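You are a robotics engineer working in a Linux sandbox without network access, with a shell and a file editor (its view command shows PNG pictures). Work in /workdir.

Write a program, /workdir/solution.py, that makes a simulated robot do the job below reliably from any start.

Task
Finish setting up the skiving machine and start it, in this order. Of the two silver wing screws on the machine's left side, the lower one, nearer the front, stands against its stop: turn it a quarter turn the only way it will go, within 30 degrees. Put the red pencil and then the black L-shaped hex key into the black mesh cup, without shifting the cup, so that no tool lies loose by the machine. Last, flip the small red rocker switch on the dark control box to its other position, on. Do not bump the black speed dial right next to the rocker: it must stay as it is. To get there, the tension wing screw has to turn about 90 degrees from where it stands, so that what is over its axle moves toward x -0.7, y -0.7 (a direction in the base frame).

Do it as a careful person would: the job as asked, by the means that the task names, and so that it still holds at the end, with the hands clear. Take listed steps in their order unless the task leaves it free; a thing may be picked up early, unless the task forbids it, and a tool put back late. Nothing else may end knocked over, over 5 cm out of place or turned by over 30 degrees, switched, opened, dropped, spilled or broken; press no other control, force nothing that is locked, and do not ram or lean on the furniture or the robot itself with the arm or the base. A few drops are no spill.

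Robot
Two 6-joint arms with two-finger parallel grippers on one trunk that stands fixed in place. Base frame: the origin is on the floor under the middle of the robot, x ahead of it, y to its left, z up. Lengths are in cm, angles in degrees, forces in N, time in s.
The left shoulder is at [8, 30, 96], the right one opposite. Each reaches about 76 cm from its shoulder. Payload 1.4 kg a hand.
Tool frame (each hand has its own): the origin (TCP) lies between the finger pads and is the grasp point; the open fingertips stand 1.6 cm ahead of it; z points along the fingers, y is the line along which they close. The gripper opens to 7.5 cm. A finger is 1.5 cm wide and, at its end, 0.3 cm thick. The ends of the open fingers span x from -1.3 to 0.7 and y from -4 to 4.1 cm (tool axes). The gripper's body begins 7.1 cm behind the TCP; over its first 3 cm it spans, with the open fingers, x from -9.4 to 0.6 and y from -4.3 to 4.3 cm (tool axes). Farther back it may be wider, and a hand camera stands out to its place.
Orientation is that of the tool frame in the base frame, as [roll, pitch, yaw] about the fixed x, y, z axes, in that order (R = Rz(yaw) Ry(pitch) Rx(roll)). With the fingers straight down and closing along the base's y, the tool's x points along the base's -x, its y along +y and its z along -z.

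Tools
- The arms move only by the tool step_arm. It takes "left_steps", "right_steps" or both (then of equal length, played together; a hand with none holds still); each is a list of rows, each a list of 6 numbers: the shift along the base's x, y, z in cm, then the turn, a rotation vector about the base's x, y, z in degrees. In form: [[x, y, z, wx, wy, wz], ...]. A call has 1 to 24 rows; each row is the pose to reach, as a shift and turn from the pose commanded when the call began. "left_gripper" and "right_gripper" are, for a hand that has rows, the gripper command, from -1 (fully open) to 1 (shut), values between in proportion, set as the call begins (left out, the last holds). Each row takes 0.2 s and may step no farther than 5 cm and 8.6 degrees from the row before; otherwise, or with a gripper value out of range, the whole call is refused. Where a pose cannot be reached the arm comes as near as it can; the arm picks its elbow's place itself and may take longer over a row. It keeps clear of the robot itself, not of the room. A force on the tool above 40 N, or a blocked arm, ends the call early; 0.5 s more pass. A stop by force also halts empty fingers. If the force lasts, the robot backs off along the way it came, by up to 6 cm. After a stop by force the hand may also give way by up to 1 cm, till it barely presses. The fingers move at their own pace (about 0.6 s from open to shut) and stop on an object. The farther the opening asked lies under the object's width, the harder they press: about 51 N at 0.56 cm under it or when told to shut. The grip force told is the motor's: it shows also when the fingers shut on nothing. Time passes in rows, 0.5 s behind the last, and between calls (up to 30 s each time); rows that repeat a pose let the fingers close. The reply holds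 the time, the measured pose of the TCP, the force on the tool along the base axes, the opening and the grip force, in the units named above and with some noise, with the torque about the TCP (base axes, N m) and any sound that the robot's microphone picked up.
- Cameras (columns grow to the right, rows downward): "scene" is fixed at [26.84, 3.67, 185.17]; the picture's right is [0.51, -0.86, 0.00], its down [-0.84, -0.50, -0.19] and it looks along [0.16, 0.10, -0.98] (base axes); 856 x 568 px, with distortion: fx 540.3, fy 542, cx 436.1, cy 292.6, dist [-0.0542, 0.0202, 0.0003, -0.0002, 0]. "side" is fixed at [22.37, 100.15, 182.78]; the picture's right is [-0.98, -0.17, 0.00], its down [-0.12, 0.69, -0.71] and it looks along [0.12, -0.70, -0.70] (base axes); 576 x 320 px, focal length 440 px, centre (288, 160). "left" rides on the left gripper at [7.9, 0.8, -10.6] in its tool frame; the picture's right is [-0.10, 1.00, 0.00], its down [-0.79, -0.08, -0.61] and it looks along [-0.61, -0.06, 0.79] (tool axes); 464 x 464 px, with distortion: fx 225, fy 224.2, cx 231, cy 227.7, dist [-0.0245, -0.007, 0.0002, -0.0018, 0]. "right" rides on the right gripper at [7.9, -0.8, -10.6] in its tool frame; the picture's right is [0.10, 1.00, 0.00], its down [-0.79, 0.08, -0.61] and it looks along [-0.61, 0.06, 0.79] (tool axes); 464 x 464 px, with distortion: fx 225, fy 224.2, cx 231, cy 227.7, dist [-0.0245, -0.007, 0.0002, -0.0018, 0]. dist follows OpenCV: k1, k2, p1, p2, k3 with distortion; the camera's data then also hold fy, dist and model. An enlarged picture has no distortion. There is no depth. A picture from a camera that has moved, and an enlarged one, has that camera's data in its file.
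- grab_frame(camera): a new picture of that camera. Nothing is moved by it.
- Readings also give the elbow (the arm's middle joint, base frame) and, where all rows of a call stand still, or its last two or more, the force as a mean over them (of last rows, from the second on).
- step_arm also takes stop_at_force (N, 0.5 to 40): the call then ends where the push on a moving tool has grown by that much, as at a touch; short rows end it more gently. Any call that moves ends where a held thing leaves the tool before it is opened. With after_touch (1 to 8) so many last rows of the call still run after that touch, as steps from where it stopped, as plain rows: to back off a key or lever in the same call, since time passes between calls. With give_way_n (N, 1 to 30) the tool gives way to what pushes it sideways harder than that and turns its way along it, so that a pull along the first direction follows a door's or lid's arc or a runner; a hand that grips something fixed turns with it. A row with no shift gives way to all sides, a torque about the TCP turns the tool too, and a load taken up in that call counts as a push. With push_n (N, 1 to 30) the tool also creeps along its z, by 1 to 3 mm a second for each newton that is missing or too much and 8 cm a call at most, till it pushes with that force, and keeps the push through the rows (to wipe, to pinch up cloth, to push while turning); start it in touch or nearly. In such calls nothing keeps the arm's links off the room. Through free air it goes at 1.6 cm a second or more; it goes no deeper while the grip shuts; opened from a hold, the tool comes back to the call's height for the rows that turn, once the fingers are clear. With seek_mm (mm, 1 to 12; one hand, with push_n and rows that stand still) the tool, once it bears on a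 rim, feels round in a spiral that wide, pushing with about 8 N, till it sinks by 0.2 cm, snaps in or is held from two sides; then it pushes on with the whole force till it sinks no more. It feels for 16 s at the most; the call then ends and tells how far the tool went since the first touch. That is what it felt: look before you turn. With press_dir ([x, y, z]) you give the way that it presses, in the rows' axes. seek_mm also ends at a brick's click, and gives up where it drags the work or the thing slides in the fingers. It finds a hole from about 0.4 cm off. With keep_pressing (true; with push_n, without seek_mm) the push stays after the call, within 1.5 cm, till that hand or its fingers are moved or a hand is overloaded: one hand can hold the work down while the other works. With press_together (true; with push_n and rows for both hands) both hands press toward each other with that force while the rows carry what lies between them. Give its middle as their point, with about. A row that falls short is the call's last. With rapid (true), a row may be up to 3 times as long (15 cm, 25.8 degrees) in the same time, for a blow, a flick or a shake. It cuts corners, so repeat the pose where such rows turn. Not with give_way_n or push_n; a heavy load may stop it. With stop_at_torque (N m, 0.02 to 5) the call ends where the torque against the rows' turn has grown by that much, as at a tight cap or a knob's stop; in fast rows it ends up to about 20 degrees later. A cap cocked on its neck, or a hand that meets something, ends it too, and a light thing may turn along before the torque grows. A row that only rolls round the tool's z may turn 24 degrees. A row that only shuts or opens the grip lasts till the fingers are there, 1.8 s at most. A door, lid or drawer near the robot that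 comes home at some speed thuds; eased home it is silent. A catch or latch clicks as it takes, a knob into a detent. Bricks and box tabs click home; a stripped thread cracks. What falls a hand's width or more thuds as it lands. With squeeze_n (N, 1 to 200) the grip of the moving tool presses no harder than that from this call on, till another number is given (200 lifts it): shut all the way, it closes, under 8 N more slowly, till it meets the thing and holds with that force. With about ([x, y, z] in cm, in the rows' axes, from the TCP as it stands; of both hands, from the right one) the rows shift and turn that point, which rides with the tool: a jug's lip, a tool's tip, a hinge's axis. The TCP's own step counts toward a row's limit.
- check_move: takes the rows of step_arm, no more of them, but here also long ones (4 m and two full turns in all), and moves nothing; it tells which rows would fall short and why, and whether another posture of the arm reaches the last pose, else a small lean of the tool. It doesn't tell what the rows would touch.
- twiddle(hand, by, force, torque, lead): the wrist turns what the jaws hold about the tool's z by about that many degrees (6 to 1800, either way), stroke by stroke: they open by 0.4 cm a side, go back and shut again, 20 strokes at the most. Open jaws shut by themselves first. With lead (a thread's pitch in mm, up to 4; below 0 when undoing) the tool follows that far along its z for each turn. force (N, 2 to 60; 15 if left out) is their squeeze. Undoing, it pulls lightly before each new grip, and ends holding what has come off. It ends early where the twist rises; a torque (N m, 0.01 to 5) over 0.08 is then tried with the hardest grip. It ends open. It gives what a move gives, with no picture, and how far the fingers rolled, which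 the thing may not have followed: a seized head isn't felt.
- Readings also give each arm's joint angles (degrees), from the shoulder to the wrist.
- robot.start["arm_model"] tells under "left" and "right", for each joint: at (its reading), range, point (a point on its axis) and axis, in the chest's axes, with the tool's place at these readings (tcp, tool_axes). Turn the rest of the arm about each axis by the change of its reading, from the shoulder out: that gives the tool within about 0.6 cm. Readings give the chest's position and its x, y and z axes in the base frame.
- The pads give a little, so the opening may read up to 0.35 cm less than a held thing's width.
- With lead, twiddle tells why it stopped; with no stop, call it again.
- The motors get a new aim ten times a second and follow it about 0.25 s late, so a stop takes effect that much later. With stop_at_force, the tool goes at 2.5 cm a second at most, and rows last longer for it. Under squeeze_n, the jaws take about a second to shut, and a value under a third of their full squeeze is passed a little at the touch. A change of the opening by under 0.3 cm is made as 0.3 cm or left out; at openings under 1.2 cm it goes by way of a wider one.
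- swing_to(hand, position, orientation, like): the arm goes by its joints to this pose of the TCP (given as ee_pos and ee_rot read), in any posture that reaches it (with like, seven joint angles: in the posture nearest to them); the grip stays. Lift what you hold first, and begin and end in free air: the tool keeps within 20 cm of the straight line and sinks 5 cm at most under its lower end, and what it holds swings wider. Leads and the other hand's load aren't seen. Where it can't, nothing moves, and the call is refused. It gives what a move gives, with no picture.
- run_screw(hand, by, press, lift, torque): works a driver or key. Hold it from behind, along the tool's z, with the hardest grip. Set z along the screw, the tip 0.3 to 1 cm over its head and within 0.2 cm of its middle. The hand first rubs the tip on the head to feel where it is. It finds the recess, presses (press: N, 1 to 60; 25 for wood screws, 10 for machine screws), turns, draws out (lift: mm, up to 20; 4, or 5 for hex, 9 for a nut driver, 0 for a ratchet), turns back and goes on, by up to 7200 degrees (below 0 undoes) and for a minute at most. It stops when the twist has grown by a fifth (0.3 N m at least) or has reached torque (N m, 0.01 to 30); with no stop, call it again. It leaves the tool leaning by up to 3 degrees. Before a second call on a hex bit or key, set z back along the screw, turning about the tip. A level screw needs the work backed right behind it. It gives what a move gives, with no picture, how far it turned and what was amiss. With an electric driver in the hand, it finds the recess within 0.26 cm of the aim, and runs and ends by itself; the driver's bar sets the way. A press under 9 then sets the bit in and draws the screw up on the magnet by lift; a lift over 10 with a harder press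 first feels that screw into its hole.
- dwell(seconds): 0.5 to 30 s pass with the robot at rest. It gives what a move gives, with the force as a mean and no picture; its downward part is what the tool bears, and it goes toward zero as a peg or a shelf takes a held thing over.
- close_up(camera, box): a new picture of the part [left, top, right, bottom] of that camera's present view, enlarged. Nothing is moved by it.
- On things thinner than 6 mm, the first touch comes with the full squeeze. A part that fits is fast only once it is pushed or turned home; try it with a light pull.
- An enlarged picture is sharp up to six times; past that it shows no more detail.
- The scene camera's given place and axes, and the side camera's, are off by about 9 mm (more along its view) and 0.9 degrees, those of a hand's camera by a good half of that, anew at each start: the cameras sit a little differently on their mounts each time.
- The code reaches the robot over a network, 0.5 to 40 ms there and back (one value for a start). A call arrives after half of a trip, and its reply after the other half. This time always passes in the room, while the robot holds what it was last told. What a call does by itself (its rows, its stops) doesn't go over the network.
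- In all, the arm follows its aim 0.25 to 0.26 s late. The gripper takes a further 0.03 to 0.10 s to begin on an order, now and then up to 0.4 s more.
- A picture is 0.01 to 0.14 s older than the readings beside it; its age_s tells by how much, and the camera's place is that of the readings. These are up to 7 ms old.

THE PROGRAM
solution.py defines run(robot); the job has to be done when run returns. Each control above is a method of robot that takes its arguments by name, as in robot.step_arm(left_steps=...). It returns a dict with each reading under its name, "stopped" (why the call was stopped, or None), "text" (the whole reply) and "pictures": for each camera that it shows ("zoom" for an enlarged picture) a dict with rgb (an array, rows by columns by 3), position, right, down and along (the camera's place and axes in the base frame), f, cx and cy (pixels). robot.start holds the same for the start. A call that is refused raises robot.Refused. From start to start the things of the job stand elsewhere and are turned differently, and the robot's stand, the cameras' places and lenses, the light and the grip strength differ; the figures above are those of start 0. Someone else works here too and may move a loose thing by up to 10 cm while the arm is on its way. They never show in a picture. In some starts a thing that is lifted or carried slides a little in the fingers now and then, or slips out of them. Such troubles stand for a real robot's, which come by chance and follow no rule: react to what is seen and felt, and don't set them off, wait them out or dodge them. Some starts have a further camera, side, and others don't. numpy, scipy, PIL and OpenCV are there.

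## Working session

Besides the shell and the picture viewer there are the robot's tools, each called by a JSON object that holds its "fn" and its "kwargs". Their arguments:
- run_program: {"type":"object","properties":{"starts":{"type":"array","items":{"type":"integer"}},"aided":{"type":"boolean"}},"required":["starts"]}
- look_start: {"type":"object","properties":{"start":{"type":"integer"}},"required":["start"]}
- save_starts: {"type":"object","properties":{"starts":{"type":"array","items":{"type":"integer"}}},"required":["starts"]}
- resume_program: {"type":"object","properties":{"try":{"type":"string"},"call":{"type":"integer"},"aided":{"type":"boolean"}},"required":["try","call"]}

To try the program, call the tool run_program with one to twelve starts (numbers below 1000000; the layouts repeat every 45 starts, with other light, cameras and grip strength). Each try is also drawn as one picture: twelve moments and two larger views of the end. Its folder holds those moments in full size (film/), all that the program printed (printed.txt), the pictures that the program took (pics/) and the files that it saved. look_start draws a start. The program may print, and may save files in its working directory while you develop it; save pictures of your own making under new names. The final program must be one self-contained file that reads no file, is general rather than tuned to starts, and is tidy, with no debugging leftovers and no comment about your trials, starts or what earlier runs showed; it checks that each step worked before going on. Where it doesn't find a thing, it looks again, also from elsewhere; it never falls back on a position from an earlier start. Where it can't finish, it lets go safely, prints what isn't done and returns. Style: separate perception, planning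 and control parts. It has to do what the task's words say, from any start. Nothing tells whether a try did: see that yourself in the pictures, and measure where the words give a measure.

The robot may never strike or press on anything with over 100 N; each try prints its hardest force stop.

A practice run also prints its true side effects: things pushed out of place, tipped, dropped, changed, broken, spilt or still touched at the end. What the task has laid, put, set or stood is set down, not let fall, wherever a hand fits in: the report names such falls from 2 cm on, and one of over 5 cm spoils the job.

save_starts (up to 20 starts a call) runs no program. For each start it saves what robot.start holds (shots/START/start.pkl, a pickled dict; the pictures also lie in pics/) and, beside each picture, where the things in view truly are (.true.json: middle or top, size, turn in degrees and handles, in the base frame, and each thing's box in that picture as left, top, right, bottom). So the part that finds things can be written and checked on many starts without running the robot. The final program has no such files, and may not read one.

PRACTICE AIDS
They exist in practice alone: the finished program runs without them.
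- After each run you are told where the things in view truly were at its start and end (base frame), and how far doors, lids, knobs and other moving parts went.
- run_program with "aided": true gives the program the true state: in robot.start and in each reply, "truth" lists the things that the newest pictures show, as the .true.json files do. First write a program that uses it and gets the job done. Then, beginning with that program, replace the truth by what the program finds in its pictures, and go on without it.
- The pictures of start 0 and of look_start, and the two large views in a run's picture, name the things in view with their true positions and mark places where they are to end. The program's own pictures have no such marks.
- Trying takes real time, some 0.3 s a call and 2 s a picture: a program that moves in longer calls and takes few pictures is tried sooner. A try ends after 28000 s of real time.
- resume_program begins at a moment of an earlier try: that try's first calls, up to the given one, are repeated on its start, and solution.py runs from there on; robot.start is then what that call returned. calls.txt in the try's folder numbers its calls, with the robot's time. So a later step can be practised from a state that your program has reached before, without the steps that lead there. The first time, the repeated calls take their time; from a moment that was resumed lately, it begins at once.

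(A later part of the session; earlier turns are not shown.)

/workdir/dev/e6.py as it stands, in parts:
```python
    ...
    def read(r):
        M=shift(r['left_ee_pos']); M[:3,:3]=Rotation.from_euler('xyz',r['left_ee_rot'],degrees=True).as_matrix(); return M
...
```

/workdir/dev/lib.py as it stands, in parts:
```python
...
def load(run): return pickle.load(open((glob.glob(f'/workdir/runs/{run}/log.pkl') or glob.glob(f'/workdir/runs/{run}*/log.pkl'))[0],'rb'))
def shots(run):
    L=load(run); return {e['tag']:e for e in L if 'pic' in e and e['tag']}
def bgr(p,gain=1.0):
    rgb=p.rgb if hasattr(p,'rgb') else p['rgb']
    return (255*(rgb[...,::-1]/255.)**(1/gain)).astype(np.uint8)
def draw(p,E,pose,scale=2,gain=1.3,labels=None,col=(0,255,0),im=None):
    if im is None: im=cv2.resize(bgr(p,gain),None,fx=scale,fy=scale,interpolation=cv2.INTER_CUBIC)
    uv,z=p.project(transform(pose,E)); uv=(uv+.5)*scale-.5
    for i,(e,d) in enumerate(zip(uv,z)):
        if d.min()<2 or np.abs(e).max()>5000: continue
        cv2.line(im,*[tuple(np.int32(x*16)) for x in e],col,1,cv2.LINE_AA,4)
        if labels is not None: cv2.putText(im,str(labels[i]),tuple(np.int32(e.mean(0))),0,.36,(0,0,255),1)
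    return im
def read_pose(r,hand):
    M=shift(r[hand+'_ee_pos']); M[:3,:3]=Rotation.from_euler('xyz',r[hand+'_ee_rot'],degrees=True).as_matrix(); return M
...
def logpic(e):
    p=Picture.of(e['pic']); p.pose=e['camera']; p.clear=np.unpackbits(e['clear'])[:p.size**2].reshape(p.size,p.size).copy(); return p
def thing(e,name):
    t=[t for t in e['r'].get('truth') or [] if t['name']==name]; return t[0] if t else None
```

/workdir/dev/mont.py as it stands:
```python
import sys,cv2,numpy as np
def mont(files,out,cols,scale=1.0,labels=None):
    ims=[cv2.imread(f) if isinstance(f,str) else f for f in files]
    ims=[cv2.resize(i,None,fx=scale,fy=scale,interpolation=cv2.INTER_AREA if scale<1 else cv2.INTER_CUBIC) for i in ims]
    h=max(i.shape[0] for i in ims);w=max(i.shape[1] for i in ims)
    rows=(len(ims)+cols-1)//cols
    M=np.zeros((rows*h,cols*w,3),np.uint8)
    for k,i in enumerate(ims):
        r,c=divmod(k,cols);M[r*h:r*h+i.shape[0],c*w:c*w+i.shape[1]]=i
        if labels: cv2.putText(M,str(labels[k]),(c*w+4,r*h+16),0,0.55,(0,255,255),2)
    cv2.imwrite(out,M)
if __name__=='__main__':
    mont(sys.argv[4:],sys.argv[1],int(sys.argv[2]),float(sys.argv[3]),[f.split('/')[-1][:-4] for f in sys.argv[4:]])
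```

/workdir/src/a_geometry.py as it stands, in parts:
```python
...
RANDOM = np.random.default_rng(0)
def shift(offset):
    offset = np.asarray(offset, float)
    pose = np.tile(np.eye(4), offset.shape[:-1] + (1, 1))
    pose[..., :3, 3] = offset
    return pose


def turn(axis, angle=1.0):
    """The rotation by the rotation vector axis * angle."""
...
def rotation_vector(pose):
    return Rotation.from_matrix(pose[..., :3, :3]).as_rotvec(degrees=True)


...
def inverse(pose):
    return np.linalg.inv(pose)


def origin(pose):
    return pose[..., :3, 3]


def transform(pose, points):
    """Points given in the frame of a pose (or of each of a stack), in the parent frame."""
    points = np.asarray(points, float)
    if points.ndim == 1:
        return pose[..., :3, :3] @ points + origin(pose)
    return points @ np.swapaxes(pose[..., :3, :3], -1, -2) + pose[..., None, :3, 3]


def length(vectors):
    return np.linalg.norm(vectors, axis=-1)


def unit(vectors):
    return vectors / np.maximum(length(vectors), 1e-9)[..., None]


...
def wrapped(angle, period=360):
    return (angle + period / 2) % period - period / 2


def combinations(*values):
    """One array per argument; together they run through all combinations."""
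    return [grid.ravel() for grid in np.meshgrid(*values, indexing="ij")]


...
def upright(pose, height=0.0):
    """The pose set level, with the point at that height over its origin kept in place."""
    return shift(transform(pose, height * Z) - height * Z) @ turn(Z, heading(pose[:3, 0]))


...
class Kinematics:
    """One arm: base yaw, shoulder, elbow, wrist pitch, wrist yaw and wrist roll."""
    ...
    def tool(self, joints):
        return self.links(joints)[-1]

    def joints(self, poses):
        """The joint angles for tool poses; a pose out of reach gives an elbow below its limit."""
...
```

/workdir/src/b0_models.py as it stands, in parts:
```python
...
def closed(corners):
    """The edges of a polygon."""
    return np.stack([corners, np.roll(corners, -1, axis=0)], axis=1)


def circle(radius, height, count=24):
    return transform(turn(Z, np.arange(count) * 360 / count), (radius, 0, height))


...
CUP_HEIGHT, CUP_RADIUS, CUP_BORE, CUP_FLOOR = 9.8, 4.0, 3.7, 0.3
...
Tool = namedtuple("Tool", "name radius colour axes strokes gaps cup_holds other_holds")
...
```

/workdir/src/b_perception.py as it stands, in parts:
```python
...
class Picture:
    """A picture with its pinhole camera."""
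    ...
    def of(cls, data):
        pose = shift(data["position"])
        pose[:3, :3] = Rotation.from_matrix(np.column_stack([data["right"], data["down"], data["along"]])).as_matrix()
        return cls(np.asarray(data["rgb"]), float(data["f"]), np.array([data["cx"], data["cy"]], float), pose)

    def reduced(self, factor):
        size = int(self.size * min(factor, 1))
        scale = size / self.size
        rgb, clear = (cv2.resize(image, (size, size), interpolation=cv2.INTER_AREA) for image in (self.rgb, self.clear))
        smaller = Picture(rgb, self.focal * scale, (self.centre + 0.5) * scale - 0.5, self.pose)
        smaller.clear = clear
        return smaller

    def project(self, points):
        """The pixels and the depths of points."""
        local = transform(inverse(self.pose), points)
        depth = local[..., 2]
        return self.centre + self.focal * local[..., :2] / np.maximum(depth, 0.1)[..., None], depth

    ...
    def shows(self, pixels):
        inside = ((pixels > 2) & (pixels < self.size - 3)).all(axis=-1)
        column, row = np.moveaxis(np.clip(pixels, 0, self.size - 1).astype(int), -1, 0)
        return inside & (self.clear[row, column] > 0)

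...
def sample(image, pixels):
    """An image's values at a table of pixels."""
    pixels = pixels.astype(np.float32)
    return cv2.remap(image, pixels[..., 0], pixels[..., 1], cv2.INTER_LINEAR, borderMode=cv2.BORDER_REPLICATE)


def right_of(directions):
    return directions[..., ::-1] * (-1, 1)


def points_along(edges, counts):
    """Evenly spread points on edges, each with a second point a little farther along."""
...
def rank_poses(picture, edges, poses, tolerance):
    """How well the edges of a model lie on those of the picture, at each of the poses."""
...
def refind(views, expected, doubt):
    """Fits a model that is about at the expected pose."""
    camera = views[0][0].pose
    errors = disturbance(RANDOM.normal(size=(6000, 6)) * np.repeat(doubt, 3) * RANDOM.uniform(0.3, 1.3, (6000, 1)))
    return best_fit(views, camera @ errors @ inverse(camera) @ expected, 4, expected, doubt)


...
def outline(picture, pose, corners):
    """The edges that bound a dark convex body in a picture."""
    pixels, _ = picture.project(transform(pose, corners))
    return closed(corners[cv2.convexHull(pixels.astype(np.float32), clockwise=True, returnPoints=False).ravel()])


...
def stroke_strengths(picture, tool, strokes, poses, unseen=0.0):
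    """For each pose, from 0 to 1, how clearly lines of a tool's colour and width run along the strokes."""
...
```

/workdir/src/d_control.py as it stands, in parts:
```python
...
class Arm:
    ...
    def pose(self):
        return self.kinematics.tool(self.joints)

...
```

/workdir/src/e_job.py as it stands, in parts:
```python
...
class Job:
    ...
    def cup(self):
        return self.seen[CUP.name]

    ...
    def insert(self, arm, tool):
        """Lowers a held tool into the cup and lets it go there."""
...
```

```bash
cd /workdir && cat > dev/t15.py <<'E'
import sys; sys.path.insert(0,'dev')
from lib import *
def jac(K,q):
    P=K.tool(q); J=[]
    for i in range(6):
        d=np.zeros(6); d[i]=.01; Q=K.tool(q+d)
        J.append(np.r_[(origin(Q)-origin(P))/100/np.radians(.01), rotation_vector(Q@inverse(P))/.01])
    return np.array(J).T
for run in ('018_start0','018_start6','018_start19','018_start22'):
    L=load(run); cmd={}; D=[]
    for i,e in enumerate(L):
        if e['kind']!='step_arm': continue
        hand='left' if 'left_steps' in e['kw'] else 'right'; r=e['r']; K=Kinematics(hand)
        row=np.array(e['kw'][hand+'_steps'][-1]); m=read_pose(r,hand)
        if r['stopped']: cmd[hand]=m; continue
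        if 'out of reach' in r['text']: cmd.pop(hand,None)
        if hand not in cmd: continue
        c=cmd[hand]; p=origin(c)+row[:3]; c=turn(row[3:])@c; c[:3,3]=p; cmd[hand]=c
        q=K.joints(m); tau=jac(K,q).T@np.r_[r[hand+'_force'],r[hand+'_wrist_torque']]
        D.append((K.joints(c)-q,tau))
        if 'press_rocker' in e['stack']: print('   ',D[-1][0].round(2),tau.round(2),r[hand+'_force'])
    D=np.array(D); print(run,len(D))
    for j in range(6):
        a,b=np.polyfit(np.radians(D[:,0,j]),D[:,1,j],1); print(j,round(a,1),round(b,2),'corr',np.corrcoef(D[:,0,j],D[:,1,j])[0,1].round(2),'sd',D[:,0,j].std().round(2),D[:,1,j].std().round(2))
E
python3 dev/t15.py
```

```text
    [ 0.56  1.14 -1.29  0.42  0.13  0.57] [ 0.25  0.79  1.77  1.67  0.03 -0.3 ] [-5.8, 0.0, -3.7]
    [ 0.35  2.44 -2.97  1.7  -0.45  0.54] [-0.18 -0.89 -0.52 -0.12 -0.04  0.03] [0.0, 0.3, 1.6]
    [ 0.33  0.89 -1.9   1.33 -0.05  0.18] [-0.55 -0.05 -0.19 -0.22  0.19  0.07] [1.3, 0.4, 0.1]
    [ 0.41 -0.12 -1.22  0.19  0.67 -0.08] [-0.69  1.16  0.35 -0.24  0.37 -0.03] [3.3, 0.0, -1.5]
    [ 0.41  0.94 -0.22 -0.53  0.64 -0.06] [-0.23 -0.86 -0.17  0.26 -0.03  0.05] [-2.9, 1.4, 1.3]
    [ 0.37  1.37 -1.02 -0.35  0.57  0.04] [-0.3  -0.37  0.49  0.63  0.16  0.14] [-6.7, 3.2, 0.9]
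    [ 0.32  1.14 -0.31 -0.43  0.36  0.01] [-0.59 -0.94 -0.5  -0.16  0.11 -0.02] [-0.4, 1.1, 1.5]
    [ 0.33  0.89 -0.88  0.56  0.36  0.03] [-0.96 -0.18  1.05  0.9   0.34  0.22] [-10.3, 5.8, 1.3]
    [ 0.19  1.19 -0.08 -1.    0.24  0.2 ] [-0.18 -1.22 -0.52 -0.12  0.07 -0.04] [-2.1, 1.2, 2.1]
    [ 0.21  1.22 -0.5  -0.11  0.23  0.15] [ 0.27 -1.04 -1.34 -0.77 -0.16 -0.16] [6.5, -3.1, 0.7]
    [ 0.17  1.59 -1.19 -0.1   0.21  0.17] [-0.55 -0.59 -0.1   0.07  0.14  0.01] [-2.0, 1.7, 1.3]
    [ 0.18  1.63 -1.25 -0.07  0.23  0.18] [-0.74 -0.78 -0.03  0.15  0.24  0.03] [-3.6, 2.6, 1.9]
    [ 0.18  1.92 -0.94  0.24  0.12  0.16] [ 0.11 -1.03 -0.44 -0.09  0.04 -0.  ] [-1.7, 0.5, 1.9]
    [ 0.15  2.08 -0.87  1.29  0.03  0.22] [-0.14 -1.16  0.05  0.22  0.2   0.06] [-7.7, 3.4, 3.0]
    [0.2  2.02 0.06 1.53 0.05 0.24] [-0.21 -2.55 -0.9  -0.24  0.21 -0.02] [-7.4, 3.4, 4.9]
    [ 0.2   2.51 -0.42  2.7  -0.01  0.32] [-0.57 -2.75 -1.13 -0.41  0.3  -0.04] [-6.5, 3.5, 5.0]
    [ 0.16  2.8  -0.46  3.45 -0.02  0.54] [-0.72 -2.39 -0.75 -0.22  0.37 -0.01] [-8.6, 4.6, 4.9]
    [ 0.19 -0.48 -2.    1.27  0.24  0.55] [ 0.02  1.72  0.96  0.35 -0.04  0.01] [1.2, -0.5, -2.6]
    [ 0.19 -0.48 -1.06  0.15  0.11  0.39] [-0.2   1.37  0.95  0.45  0.06  0.04] [-0.5, 0.5, -1.9]
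018_start0 60
0 -41.9 -0.02 corr -0.37 sd 0.22 0.43
1 -43.2 0.25 corr -0.7 sd 0.96 1.04
2 -30.2 -0.43 corr -0.42 sd 0.73 0.92
3 -4.4 0.06 corr -0.1 sd 0.88 0.68
4 1.2 0.03 corr 0.05 sd 0.44 0.17
5 -8.9 0.03 corr -0.39 sd 0.27 0.11
    [-0.18 -0.48 -1.04  0.76 -0.44  0.54] [ 0.23  0.58  0.51  0.03 -0.2   0.07] [-0.6, 0.5, -1.9]
    [-0.16  1.14 -1.61  0.57 -0.4   0.27] [-0.31  1.12  2.03  1.57  0.19 -0.06] [-6.2, -0.7, -2.2]
    [-0.06  0.69 -1.19  0.75 -0.16 -0.03] [ 0.18 -0.12 -0.21 -0.15 -0.07  0.02] [0.7, 0.4, 0.3]
    [ 0.03 -0.33 -0.94  0.13  0.09 -0.55] [ 0.04 -0.38 -1.25 -1.12 -0.04 -0.08] [4.9, 0.2, 0.9]
    [-0.13  1.01 -0.63  0.5   0.16 -0.34] [-0.13  0.12  0.51  0.46  0.03  0.09] [-2.1, -0.2, -0.2]
    [-0.08  1.07 -0.49  0.2   0.18 -0.03] [ 0.14 -0.24 -0.16 -0.    0.01 -0.06] [0.1, 0.2, 0.6]
    [-0.28  0.94 -0.95  0.76  0.28 -0.25] [ 0.52 -1.35 -2.56 -1.8  -0.14 -0.28] [7.8, 0.9, 2.0]
    [-0.27  0.84 -0.97  0.72  0.35 -0.35] [ 0.1  -0.65 -0.7  -0.36  0.   -0.03] [1.3, 0.2, 1.2]
    [-0.18  0.81  0.33 -0.37 -0.11  0.1 ] [ 0.04 -0.8  -0.7  -0.26  0.07 -0.08] [0.9, 0.0, 1.6]
    [-0.17  0.37 -0.38  0.56  0.1   0.02] [ 0.01 -0.6  -1.13 -0.79  0.1  -0.21] [3.4, -0.2, 0.7]
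    [-0.1   0.73 -0.28  0.29  0.02  0.02] [ 0.36 -0.98 -1.1  -0.57  0.02 -0.09] [2.1, 0.7, 1.7]
    [-0.15  1.12 -0.24  0.08  0.02 -0.04] [ 0.56 -0.75 -0.52 -0.08 -0.09 -0.04] [0.3, 1.1, 1.7]
    [-0.1   1.29  0.01 -0.21  0.08 -0.  ] [ 0.19 -1.39 -0.7   0.1   0.11 -0.03] [-0.5, 0.4, 3.4]
    [-0.17  1.7  -0.11 -0.   -0.04 -0.04] [-0.23 -2.73 -1.61 -0.14  0.38 -0.1 ] [-0.1, -0.5, 6.1]
    [ 0.   -0.45 -0.93  0.63 -0.08  0.18] [ 0.08  0.35  0.36  0.13 -0.07  0.06] [-0.9, 0.2, -0.9]
    [ 0.06 -0.46 -0.88  0.62 -0.01  0.11] [ 0.05  0.3   0.15 -0.02 -0.   -0.  ] [0.1, 0.1, -0.7]
018_start6 74
0 -10.7 0.01 corr -0.16 sd 0.25 0.3
1 -29.9 0.1 corr -0.47 sd 0.71 0.79
2 -39.0 -0.21 corr -0.36 sd 0.56 1.07
3 -0.8 0.01 corr -0.02 sd 1.14 0.71
4 2.9 -0.01 corr 0.14 sd 0.45 0.16
5 -3.0 -0.03 corr -0.33 sd 0.63 0.1
018_start19 72
0 -7.1 -0.02 corr -0.15 sd 0.46 0.39
1 -28.5 -0.05 corr -0.55 sd 0.71 0.64
2 -11.5 0.1 corr -0.19 sd 0.79 0.82
3 -3.3 0.16 corr -0.08 sd 0.75 0.52
4 -11.3 -0.01 corr -0.31 sd 0.41 0.26
5 -0.1 -0.01 corr -0.01 sd 0.55 0.1
    [-0.29  0.52 -0.72 -0.   -0.79  0.37] [ 0.31  2.31  3.02  2.58  0.01 -0.12] [-10.3, 0.8, -4.5]
    [-0.26  0.1   0.56 -0.57 -0.51  0.22] [-0.31  1.45  1.72  1.4   0.15 -0.08] [-5.3, 1.3, -2.8]
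    [-0.02 -0.84  0.71 -0.75  0.39  0.67] [ 0.25 -0.22 -0.69 -0.75 -0.11  0.11] [3.0, -0.8, 0.2]
    [-0.1  -0.92  0.37 -0.75  0.19  0.09] [ 0.02 -0.23 -1.64 -1.6   0.02  0.3 ] [7.4, -1.0, -0.6]
    [ 0.   -1.15  1.   -1.2   0.11  0.26] [-0.2  -0.4  -1.61 -1.48  0.04  0.32] [6.7, -0.5, -0.2]
    [ 0.42 -0.99  0.72 -0.86  0.05  0.77] [-0.44  0.82  0.73  0.34  0.16 -0.04] [-1.0, 0.9, -1.4]
    [ 0.35 -1.21  1.02 -1.1   0.17  0.32] [-0.39 -0.12 -0.83 -0.78  0.17  0.09] [3.6, 0.3, -0.4]
    [ 0.32 -0.86  0.94 -1.07  0.1   0.32] [-0.34 -0.88 -1.49 -1.05  0.1   0.15] [4.5, 0.1, 0.9]
    [ 0.26 -0.23  1.11 -1.56  0.12  0.25] [-0.68 -1.63 -2.13 -1.32  0.17  0.21] [5.4, 0.6, 2.2]
    [ 0.28  0.27  1.84 -2.7   0.07  0.19] [-0.88 -2.89 -2.88 -1.48  0.21  0.27] [5.2, 0.9, 4.6]
    [ 0.3   0.7   1.4  -1.78  0.    0.26] [ 0.06 -2.61 -2.13 -0.86 -0.06  0.12] [2.4, -0.4, 4.6]
    [ 0.2  -0.5   0.72 -0.46  0.03  0.04] [-0.06  0.6   0.81  0.57  0.07 -0.11] [-2.3, 0.4, -1.1]
    [ 0.13 -0.51  0.93 -0.76  0.    0.19] [-0.16  1.08  1.26  0.83  0.1  -0.16] [-3.0, 0.7, -1.9]
018_start22 73
0 -37.7 0.09 corr -0.33 sd 0.19 0.38
1 -16.2 -0.04 corr -0.22 sd 0.64 0.84
2 -32.7 0.07 corr -0.37 sd 0.72 1.12
3 7.7 0.08 corr 0.13 sd 0.8 0.83
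4 -1.8 -0.02 corr -0.09 sd 0.45 0.15
5 -0.1 0.01 corr -0.01 sd 0.32 0.11
```

```bash
cd /workdir && cat > dev/t16.py <<'E'
import sys; sys.path.insert(0,'dev')
from lib import *
ims=[];tags=[]
for run in ('018_start0','018_start6','018_start19','018_start22'):
    L=load(run)
    for i,e in enumerate(L):
        if 'pic' in e and e['tag'].startswith('hold') and 'insert' in e['stack']:
            ims.append(bgr(e['pic'],1.2)); tags.append(run[9:]+e['tag'])
ims=[m for k,m in enumerate(ims) if k%3]; tags=[m for k,m in enumerate(tags) if k%3]
mont(ims,'v/a.png',4,.7,tags)
E
python3 dev/t16.py
```

```text
(no output)
```

View /workdir/v/a.png

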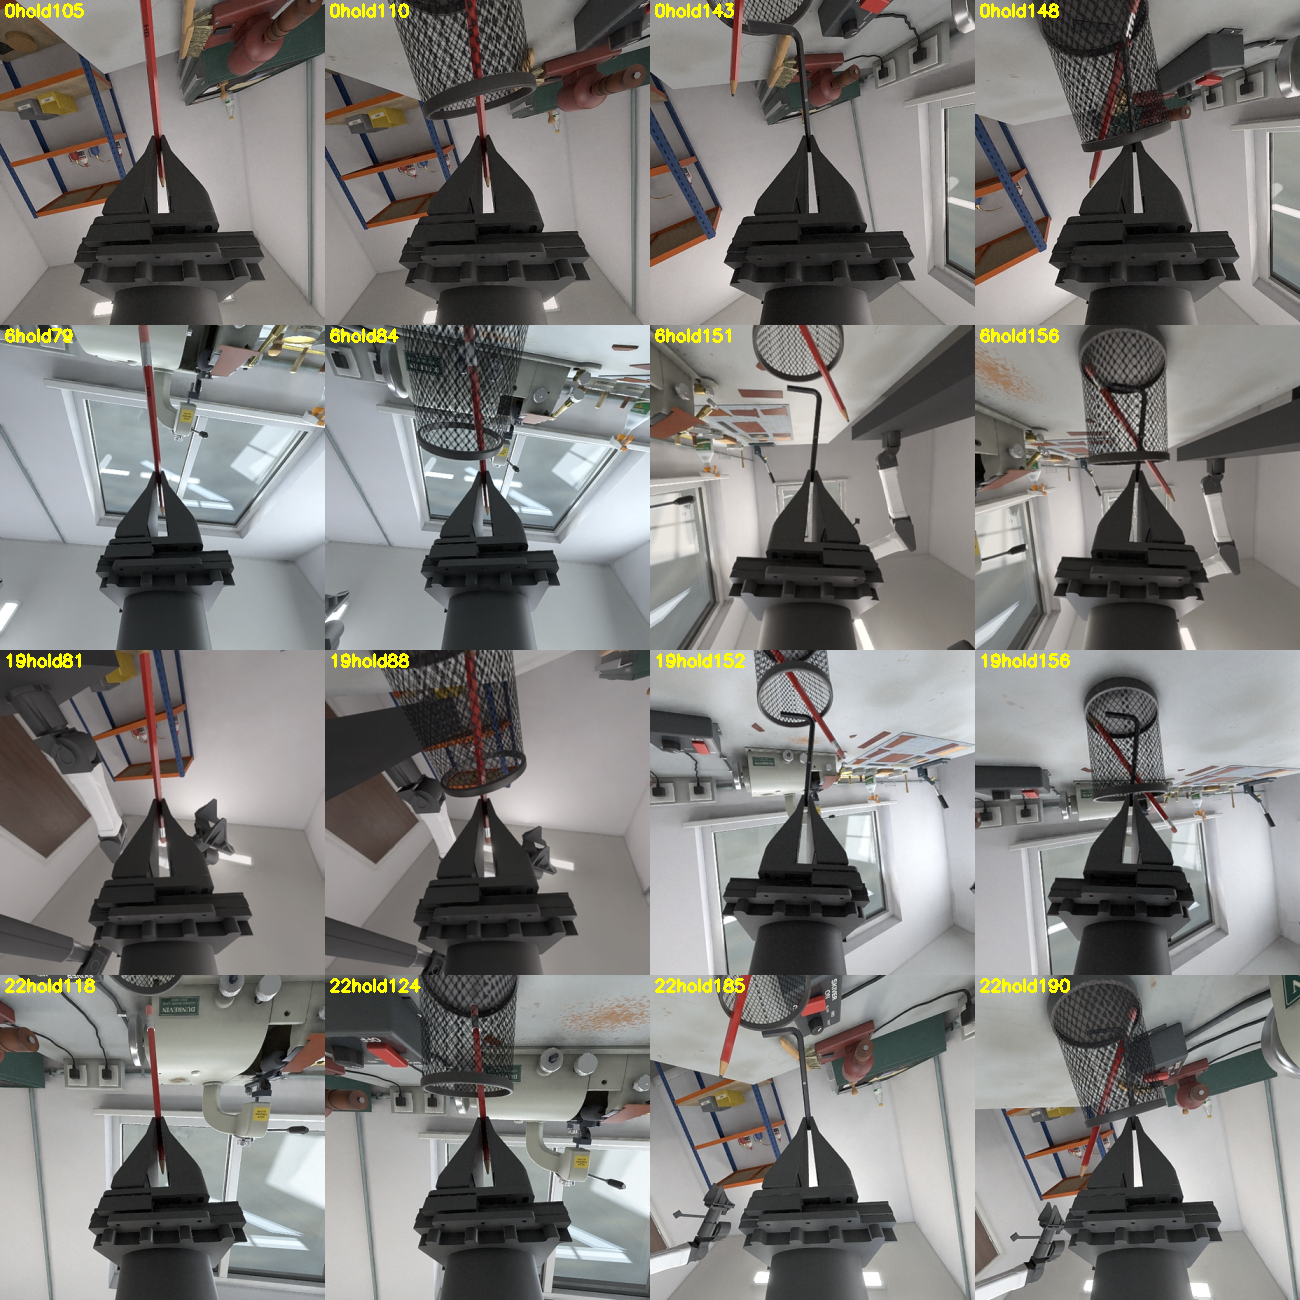

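```bash
cd /workdir && cat > dev/t17.py <<'E'
import sys; sys.path.insert(0,'dev')
from lib import *
ims=[];tags=[]
for run in ['010_start8']+[f'011_start{s}' for s in (13,22,16,39)]:
    P=shots(run)
    for t in ('axial0','axial1','axial1w'):
        if t in P:
            w=thing(P[t],'tension wing screw'); ims.append(bgr(P[t]['pic'],1.2)); tags.append(f"{run[9:]}{t} {w and w['now']}")
print(w)
mont(ims,'v/a.png',6,.5,tags)
E
python3 dev/t17.py
```

```text
{'name': 'tension wing screw', 'centre': [75.9, 9.5, 83.3], 'handles': [[75.9, 10.7, 83.3]], 'moves': 'turns', 'axis': [0.0, -1.0, 0.0], 'pivot': [75.9, 10.0, 83.3], 'now': -71.1, 'shut_open': [-180.0, 180.0]}
```

View /workdir/v/a.png

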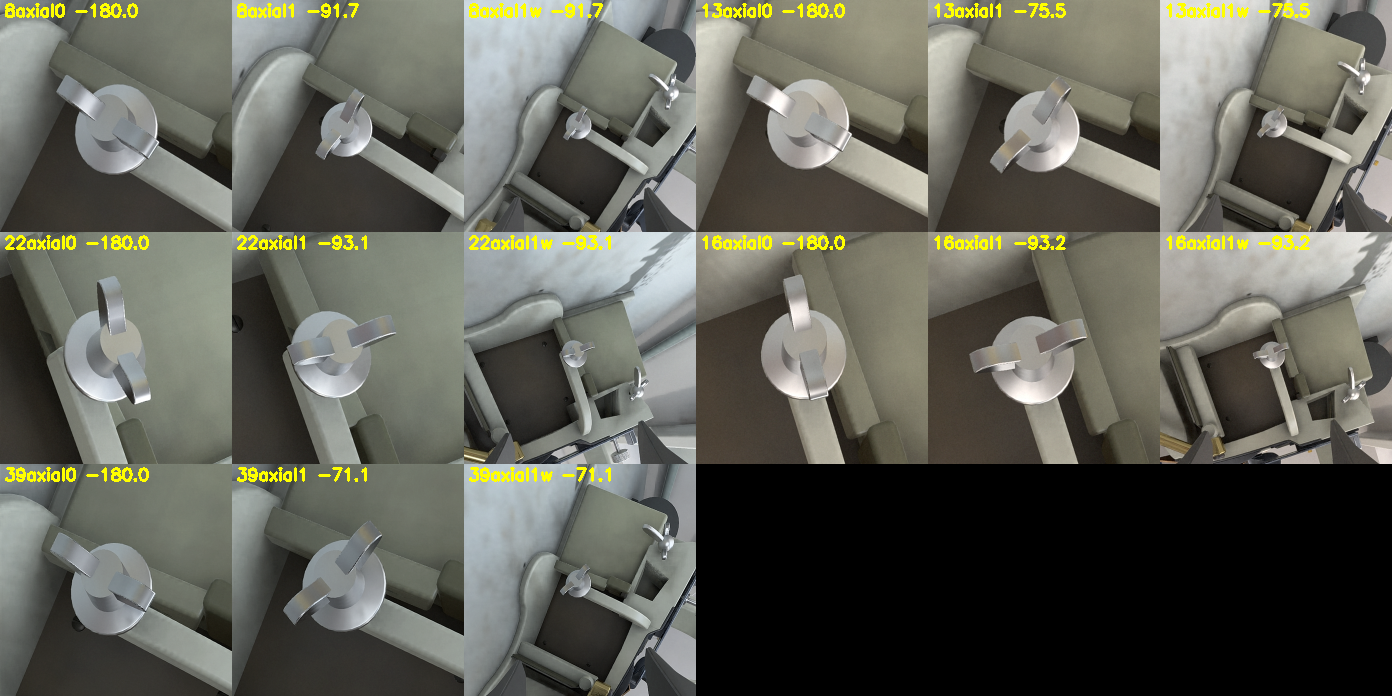

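```bash
cd /workdir && cat > dev/t18.py <<'E'
import sys; sys.path.insert(0,'dev')
from lib import *
side=np.array([(0.21,0.55,0.45),(0.21,0.9,0.85),(0.21,0.95,1.2)])
W=np.stack([side[:-1],side[1:]],axis=1); W=np.vstack([W*(a,1,b) for a in (1,-1) for b in (1,-1)]); W=np.vstack([W,W[:,::-1]])
C=closed(transform(shift(-0.1*Y)@turn(X,-90),circle(0.95,0,12)))
def wing(p,M,reach=.6):
    st=np.arange(-reach,reach+.01,.04)
    dx,dz=combinations(st,st); P=M@shift(np.column_stack([dx,0*dx,dz]))
    P=P[np.argmax(rank_poses(p,C[::1] if FL else C[:,::-1],P,3))]
    a,dx,dz=combinations(np.arange(0,180,2),*[np.arange(-.12,.13,.03)]*2)
    Q=P@shift(np.column_stack([dx,0*dx,dz]))@turn(Y,-a); s=rank_poses(p,W,Q,2); k=s.argmax()
    return a[k],s[k],s[np.abs(wrapped(a-a[k],180))>20].max(),P,Q[k]
ims=[];tags=[]
for run in ['010_start8']+[f'011_start{s}' for s in (13,22,16,39)]:
    P=shots(run)
    for t in ('axial0','axial1'):
        e=P[t]; w=thing(e,'tension wing screw'); p=Picture.of(e['pic']); ax=w['axis']
        M=shift(w['pivot'])@turn(Z,round(np.degrees(np.arctan2(ax[1],ax[0]))+90))
        # place the model on the picture's axis, as the calibrated pose would
        d=length(origin(M)-origin(p.pose)); ray=unit(np.r_[np.array([232,232])-p.centre,p.focal])
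        M[:3,3]=origin(p.pose)+d*p.pose[:3,:3]@ray
        FL=0
        a,s,s2,Pc,Q=wing(p,M); print(run,t,w['now']+180,a,round(s,2),round(s2,2),round(p.focal/d))
        im=draw(p,W,Q,1); ims.append(draw(p,C,Pc,1,im=im,col=(0,0,255))); tags.append(t)
mont(ims,'v/a.png',5,.6,tags)
E
python3 dev/t18.py
```

```text
010_start8 axial0 0.0 6 1.28 0.46 80
010_start8 axial1 88.3 94 1.34 0.6 52
011_start13 axial0 0.0 0 0.83 0.48 87
011_start13 axial1 104.5 102 0.86 0.66 85
011_start22 axial0 0.0 42 0.71 0.61 75
011_start22 axial1 86.9 96 1.24 0.53 75
011_start16 axial0 0.0 4 1.27 0.6 80
011_start16 axial1 86.8 22 0.87 0.87 84
011_start39 axial0 0.0 168 1.02 0.85 71
011_start39 axial1 108.9 110 1.29 0.63 76
```

View /workdir/v/a.png

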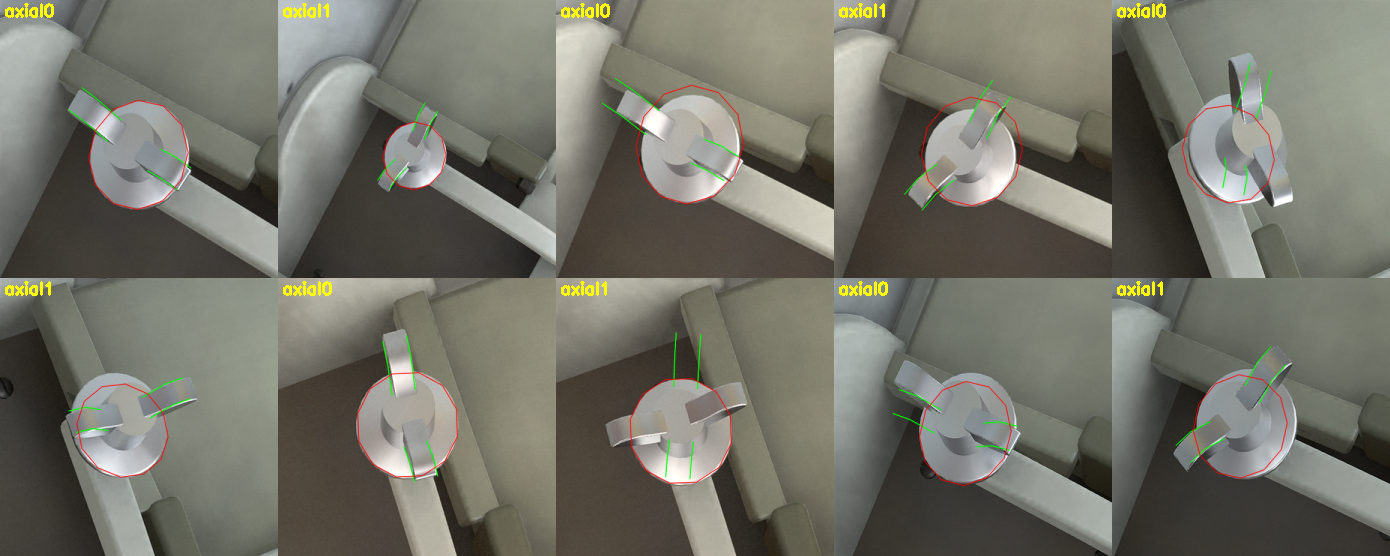

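```bash
cd /workdir && cat > dev/t16.py <<'E'
import sys; sys.path.insert(0,'dev')
from lib import *
ims=[];tags=[]
for run in ('018_start0','018_start6','018_start22','016_start3'):
    P=shots(run); T=[t for t in P if t.startswith('cup')]
    for t in T[-2:]:
        k=thing(P[t],'hex key'); ims.append(bgr(P[t]['pic'],1.2)); tags.append(run[9:]+t); print(run,t,k)
mont(ims,'v/a.png',4,.75,tags)
E
python3 dev/t16.py
```

```text
018_start0 cup125 {'name': 'hex key', 'centre': [38.7, 3.9, 78.2], 'size': [9.5, 3.6, 0.5], 'yaw': 4.0, 'tilt': 0, 'foot_top_z': [78.0, 78.5], 'handles': [[37.8, 2.3, 78.2]]}
018_start0 cup158 {'name': 'hex key', 'centre': [58.3, -9.8, 82.1], 'size': [9.5, 3.6, 0.5], 'yaw': 167.0, 'tilt': 50, 'foot_top_z': [78.3, 85.9], 'handles': [[59.3, -8.5, 82.8]]}
018_start6 cup130 {'name': 'hex key', 'centre': [28.0, -11.6, 78.2], 'size': [9.5, 3.6, 0.5], 'yaw': 87.0, 'tilt': 0, 'foot_top_z': [78.0, 78.5], 'handles': [[29.5, -12.6, 78.2]]}
018_start6 cup165 {'name': 'hex key', 'centre': [40.2, -7.4, 83.2], 'size': [9.5, 3.6, 0.5], 'yaw': 19.0, 'tilt': 91, 'foot_top_z': [78.4, 88.0], 'handles': [[38.6, -7.3, 84.1]]}
018_start22 cup166 {'name': 'hex key', 'centre': [30.6, 23.9, 78.2], 'size': [9.5, 3.6, 0.5], 'yaw': -96.0, 'tilt': 0, 'foot_top_z': [78.0, 78.5], 'handles': [[29.2, 25.0, 78.2]]}
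018_start22 cup198 {'name': 'hex key', 'centre': [51.6, 26.4, 82.9], 'size': [9.5, 3.6, 0.5], 'yaw': 123.0, 'tilt': 71, 'foot_top_z': [78.3, 87.5], 'handles': [[53.1, 27.0, 83.8]]}
016_start3 cup113 {'name': 'hex key', 'centre': [25.2, -13.9, 78.2], 'size': [9.5, 3.6, 0.5], 'yaw': 94.0, 'tilt': 0, 'foot_top_z': [78.0, 78.5], 'handles': [[26.8, -14.7, 78.2]]}
016_start3 cup144 {'name': 'hex key', 'centre': [46.2, -26.0, 82.9], 'size': [9.5, 3.6, 0.5], 'yaw': -131.0, 'tilt': 68, 'foot_top_z': [78.2, 87.6], 'handles': [[45.7, -24.4, 83.5]]}
```

View /workdir/v/a.png

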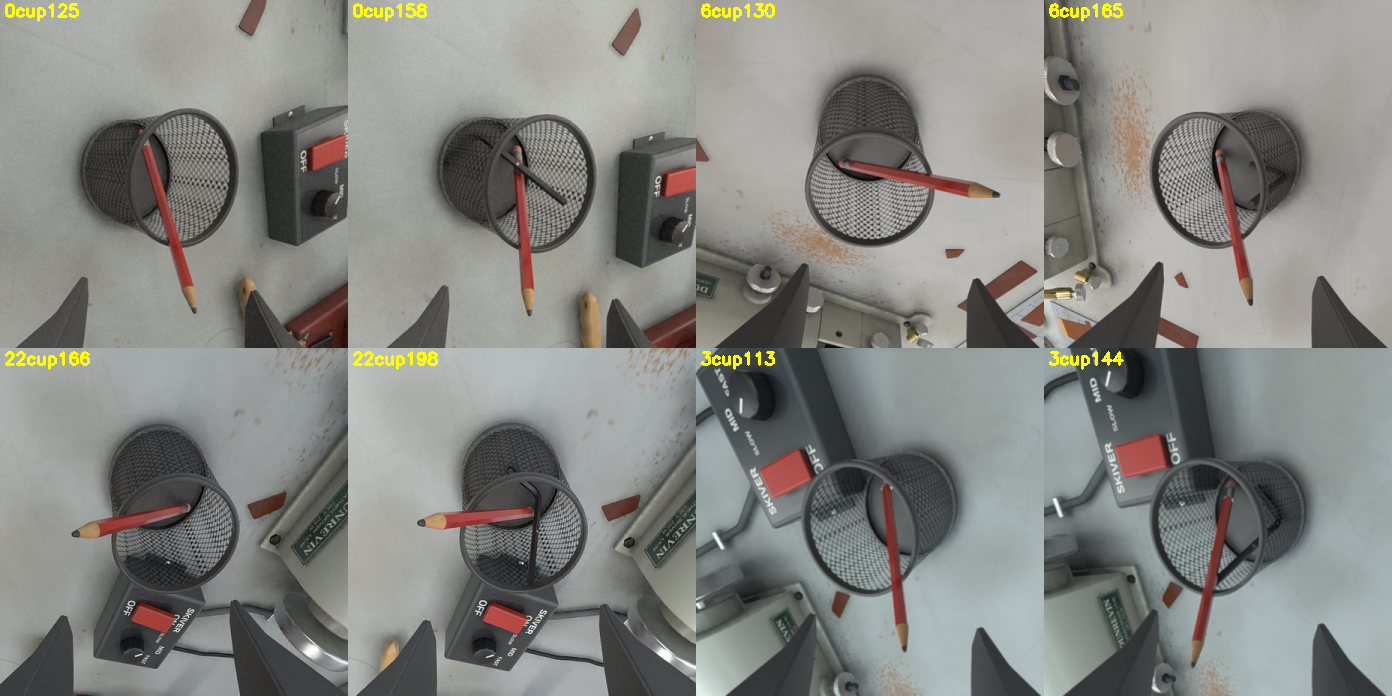

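```bash
cd /workdir && cat > dev/t19.py <<'E'
import sys; sys.path.insert(0,'dev')
from lib import *
import re
RIM=Tool("rim",0.3,"darkness",None,closed(circle(3.85,9.4,8)*(1.04,1.04,1)),None,None,None)
def rim_score(p,cup):
    p=p.reduced(1)
    poses=cup@shift(RANDOM.uniform(-1,1,(1500,3))*(1.3,1.3,.6))
    seen=p.shows(p.project(transform(cup,circle(3.85,9.4)))[0]).mean()
    s=stroke_strengths(p,RIM,closed(circle(3.85,9.4,12))[:, :],poses,unseen=np.nan)
    return seen,s
def ss(picture, tool, strokes, poses):
    colour = getattr(picture, tool.colour)
    points, _ = points_along(strokes, [3] * len(strokes))
    (pixels, depths), (ahead, _) = (picture.project(transform(poses, p)) for p in points)
    aside = right_of(unit(ahead - pixels)) * (1.5 + 2 * tool.radius * picture.focal / np.maximum(depths, 5))[..., None]
    contrasts = sample(colour, pixels) - np.array([sample(colour, pixels + aside), sample(colour, pixels - aside)])
    weaker, stronger = np.sort(np.tanh(np.maximum(contrasts, 0) / 0.3), axis=0)
    v=picture.shows(pixels); return ((0.75*weaker+.25*stronger)*v).sum(1)/(v.sum(1)+5)
for run in ('018_start0','018_start6','018_start19','018_start22'):
    L=load(run); tr=open(f'runs/{run}/trace.txt').read().splitlines()
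    cups=[(int(l.split()[0]),np.array(re.search(r'<\[(.*?)\]',l).group(1).split(),float)) for l in tr if re.search('spot . cup = <',l)]
    ins=[int(l.split()[0]) for l in tr if 'insertion' in l]
    for i,e in enumerate(L):
        if 'pic' in e and (e['tag'].startswith('hold') and 'insert' in e['stack'] and i+1 not in ins or e['tag'].startswith('in') and 'insert' in e['stack'] and 'inspect' not in e['stack'] and e['kw']['box']==[0,0,464,464]):
            k=max(n for n in ins if n<=i); cup=shift([c for n,c in cups if n<=k][-1]); p=logpic(e)
            out=[]
            E=closed(circle(3.85,9.4,24))
            seen=p.shows(p.project(transform(cup,circle(3.85,9.4)))[0]).mean()
            for d in [(0,0,0)]+list(circle(3.5,0,4))+list(circle(8,0,4)):
                poses=shift(d)@cup@shift(RANDOM.uniform(-1,1,(2000,3))*(1.3,1.3,.6)); s=ss(p,RIM,E,poses); out.append(s.max())
                if len(out)==1: off=origin(poses[s.argmax()])-origin(cup)
            print(run[9:],e['tag'],round(seen,2),np.array(out),off.round(1))
E
python3 dev/t19.py
```

```text
0 hold105 0.0 [0.   0.03 0.   0.   0.02 0.15 0.   0.   0.11] [ 0.4 -0.6 -0.6]
0 in107 0.67 [0.83 0.35 0.34 0.27 0.35 0.31 0.25 0.36 0.21] [-0.   0.   0.3]
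0 in107 0.67 [0.83 0.35 0.33 0.3  0.36 0.31 0.2  0.38 0.21] [ 0.3 -0.4 -0. ]
0 hold110 1.0 [0.57 0.45 0.51 0.49 0.5  0.47 0.43 0.38 0.35] [ 0.8 -0.9 -0.3]
0 hold143 0.42 [0.7  0.31 0.35 0.3  0.2  0.26 0.12 0.   0.32] [-0.5  0.2  0.4]
0 in145 1.0 [0.66 0.47 0.38 0.39 0.36 0.36 0.49 0.42 0.28] [ 1.  -0.6 -0.5]
0 hold148 0.79 [0.37 0.36 0.24 0.32 0.23 0.41 0.23 0.39 0.33] [ 0.2 -0.1 -0. ]
6 hold79 0.0 [0.   0.   0.   0.   0.   0.13 0.   0.   0.  ] [ 0.6 -0.8 -0. ]
6 in81 1.0 [0.47 0.4  0.44 0.48 0.42 0.27 0.46 0.53 0.41] [ 0.2  0.1 -0.5]
6 in81 1.0 [0.48 0.43 0.45 0.5  0.42 0.27 0.45 0.58 0.4 ] [-0.6  0.1 -0.5]
6 hold84 1.0 [0.69 0.6  0.3  0.38 0.41 0.53 0.26 0.3  0.21] [ 0.4 -0.7 -0.6]
6 hold151 0.79 [0.84 0.28 0.34 0.21 0.57 0.27 0.43 0.15 0.21] [ 0.7 -0.7 -0.4]
6 hold156 0.92 [0.57 0.45 0.45 0.38 0.54 0.42 0.3  0.31 0.54] [ 0.8 -1.1 -0.5]
19 hold81 0.0 [0.   0.   0.   0.11 0.   0.   0.   0.11 0.  ] [-1.3  1.1  0.3]
19 in83 1.0 [0.39 0.31 0.37 0.4  0.41 0.37 0.31 0.35 0.42] [-0.3 -0.9  0.2]
19 hold88 1.0 [0.6  0.22 0.35 0.34 0.37 0.12 0.32 0.36 0.27] [-0.5  0.2 -0.2]
19 hold152 1.0 [0.82 0.47 0.23 0.24 0.22 0.38 0.25 0.34 0.21] [0.4 0.1 0.4]
19 hold156 0.88 [0.44 0.45 0.39 0.42 0.4  0.37 0.41 0.34 0.42] [ 0.3 -0.9  0.1]
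22 hold118 0.21 [0.72 0.39 0.38 0.17 0.27 0.32 0.27 0.   0.  ] [ 1.  -0.3  0.1]
22 in120 1.0 [0.51 0.38 0.32 0.32 0.37 0.27 0.21 0.34 0.4 ] [ 0.6  0.1 -0.1]
22 hold124 1.0 [0.51 0.51 0.34 0.41 0.39 0.35 0.3  0.33 0.47] [ 0.9  0.2 -0.2]
22 hold185 0.62 [0.6  0.38 0.39 0.2  0.29 0.29 0.06 0.22 0.21] [ 0.  -0.9 -0.6]
22 in187 1.0 [0.67 0.34 0.54 0.33 0.55 0.42 0.47 0.26 0.35] [-0.1 -0.3 -0.3]
22 hold190 0.83 [0.66 0.55 0.52 0.46 0.57 0.46 0.47 0.38 0.39] [ 1.  -1.1 -0.5]
```

```bash
cd /workdir && cat > dev/t19.py <<'E'
import sys; sys.path.insert(0,'dev')
from lib import *
import re
BODY=np.vstack([circle(4.0,9.8),circle(4.0,9.05),circle(3.95,0)])
def mesh_map(p):
    g=np.log(p.rgb.astype(np.float32).mean(2)+20)
    hp=np.abs(cv2.GaussianBlur(g,(0,0),.6)-cv2.GaussianBlur(g,(0,0),2.5))
    return hp
def meth1(p,cup):
    p=p.reduced(7*length(origin(p.pose)-transform(cup,CUP_HEIGHT*Z))/p.focal)
    E=np.vstack([outline(p,cup,BODY)])
    f=refind([(p,E)],cup,(.7,1.0)); return f
def meth2(p,cup):
    # dark closing
    q=Picture(cv2.GaussianBlur(cv2.erode(p.rgb,np.ones((5,5))),(0,0),1.5),p.focal,p.centre,p.pose); q.clear=p.clear
    E=outline(q,cup,BODY); f=refind([(q,E)],cup,(.7,1.0)); return f
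ims=[];tags=[]
for run in ('018_start0','018_start6','018_start19','018_start22'):
    L=load(run); tr=open(f'runs/{run}/trace.txt').read().splitlines()
    cups=[(int(l.split()[0]),np.array(re.search(r'<\[(.*?)\]',l).group(1).split(),float)) for l in tr if re.search('spot . cup = <',l)]
    ins=[int(l.split()[0]) for l in tr if 'insertion' in l]
    for i,e in enumerate(L):
        if 'pic' in e and (e['tag'].startswith('hold') and 'insert' in e['stack'] and i+1 not in ins):
            k=max(n for n in ins if n<=i); cup=shift([c for n,c in cups if n<=k][-1]); p=logpic(e)
            seen=p.shows(p.project(transform(cup,circle(3.85,9.4)))[0]).mean()
            if seen<.4: continue
            for m in (meth1,meth2):
                F=[m(p,shift(d)@cup) for d in [(0,0,0)]+list(circle(4,0,4))+list(circle(8,0,4))]
                print(run[9:],e['tag'],m.__name__,' '.join(f'{f.found}/{f.share:.2f}'+'*'*int(length(origin(upright(f.pose,9.8))-origin(cup))<1.5) for f in F))
            ims.append(draw(p,outline(p,cup,BODY),F[0].pose,1)); tags.append(e['tag'])
mont(ims,'v/a.png',5,.6,tags)
E
python3 dev/t19.py
```

```text
0 hold110 meth1 22/0.79* 15/0.48 12/0.55 10/0.50 19/0.59 8/0.22 4/0.33 5/0.38 8/0.21
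0 hold110 meth2 18/0.60* 10/0.31 18/0.39 17/0.42 14/0.44 10/0.34 11/0.37 16/0.55 8/0.22
0 hold143 meth1 6/0.50* 1/0.07 4/0.44 0/0.00 0/0.00 7/0.28 0/0.00 0/0.00 2/0.14
0 hold143 meth2 20/0.80* 5/0.31 5/0.26 4/0.18 12/0.63 5/0.21 1/0.07 0/0.00 3/0.16
0 hold148 meth1 23/0.79* 20/0.59 6/0.27 6/0.46 9/0.28 18/0.43 3/0.14 0/0.00 8/0.20
0 hold148 meth2 23/0.70* 21/0.55 13/0.39 12/0.34 8/0.21 16/0.39 17/0.44 6/0.86 11/0.22
6 hold84 meth1 18/0.69* 14/0.45 11/0.31 7/0.33 13/0.48 16/0.44 15/0.39 0/0.00 7/0.37
6 hold84 meth2 17/0.59* 10/0.30 10/0.32 14/0.42 7/0.23 9/0.26 23/0.42 2/0.22 7/0.25
6 hold151 meth1 17/0.94* 3/0.16 3/0.12 4/0.20 3/0.21 4/0.18 4/0.11 1/0.05 0/0.00
6 hold151 meth2 20/0.87* 6/0.24 3/0.12 6/0.27 10/0.32 6/0.21 8/0.21 2/0.08 0/0.00
6 hold156 meth1 25/0.62* 17/0.40 23/0.50 13/0.33 17/0.53 10/0.23 21/0.48 13/0.31 15/0.62
6 hold156 meth2 25/0.57* 19/0.42 20/0.43 15/0.33 16/0.46 13/0.27 17/0.40 13/0.28 19/0.31
19 hold88 meth1 21/0.78* 4/0.17 9/0.45 7/0.23 21/0.64 4/0.21 1/1.00 12/0.29 17/0.53
19 hold88 meth2 20/0.65* 5/0.15 12/0.40 6/0.17 15/0.41 10/0.29 5/0.71 13/0.39 14/0.44
19 hold152 meth1 18/0.75* 13/0.46 9/0.35 3/0.17 2/0.11 10/0.22 4/0.13 2/0.29 0/0.00
19 hold152 meth2 19/0.76* 13/0.46 4/0.17 3/0.12 1/0.04 12/0.26 3/0.10 2/0.14 0/0.00
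19 hold156 meth1 25/0.64* 24/0.56 28/0.68* 10/0.32 8/0.22 14/0.41 10/0.22 11/0.46 9/0.33
19 hold156 meth2 30/0.65* 19/0.43 16/0.36 12/0.29 7/0.12 15/0.41 9/0.18 15/0.32 6/0.11
22 hold124 meth1 19/0.59* 22/0.58 15/0.42 7/0.29 8/0.32 13/0.28 9/0.20 4/0.27 3/0.21
22 hold124 meth2 19/0.54* 15/0.36 18/0.47 12/0.33 17/0.45 10/0.20 7/0.16 11/0.27 18/0.62
22 hold185 meth1 13/0.81* 8/0.40 1/0.12 0/0.00 5/0.25 7/0.32 0/0.00 2/0.22 6/0.19
22 hold185 meth2 10/0.43* 8/0.36 9/0.30 4/0.14 5/0.25 5/0.22 7/0.35 4/0.20 6/0.19
22 hold190 meth1 24/0.69* 9/0.27 15/0.60 13/0.52 20/0.49 9/0.20 9/0.56 7/0.32 17/0.42
22 hold190 meth2 31/0.74* 13/0.28 21/0.53 22/0.55 27/0.51 11/0.22 20/0.45 9/0.23 19/0.43
```

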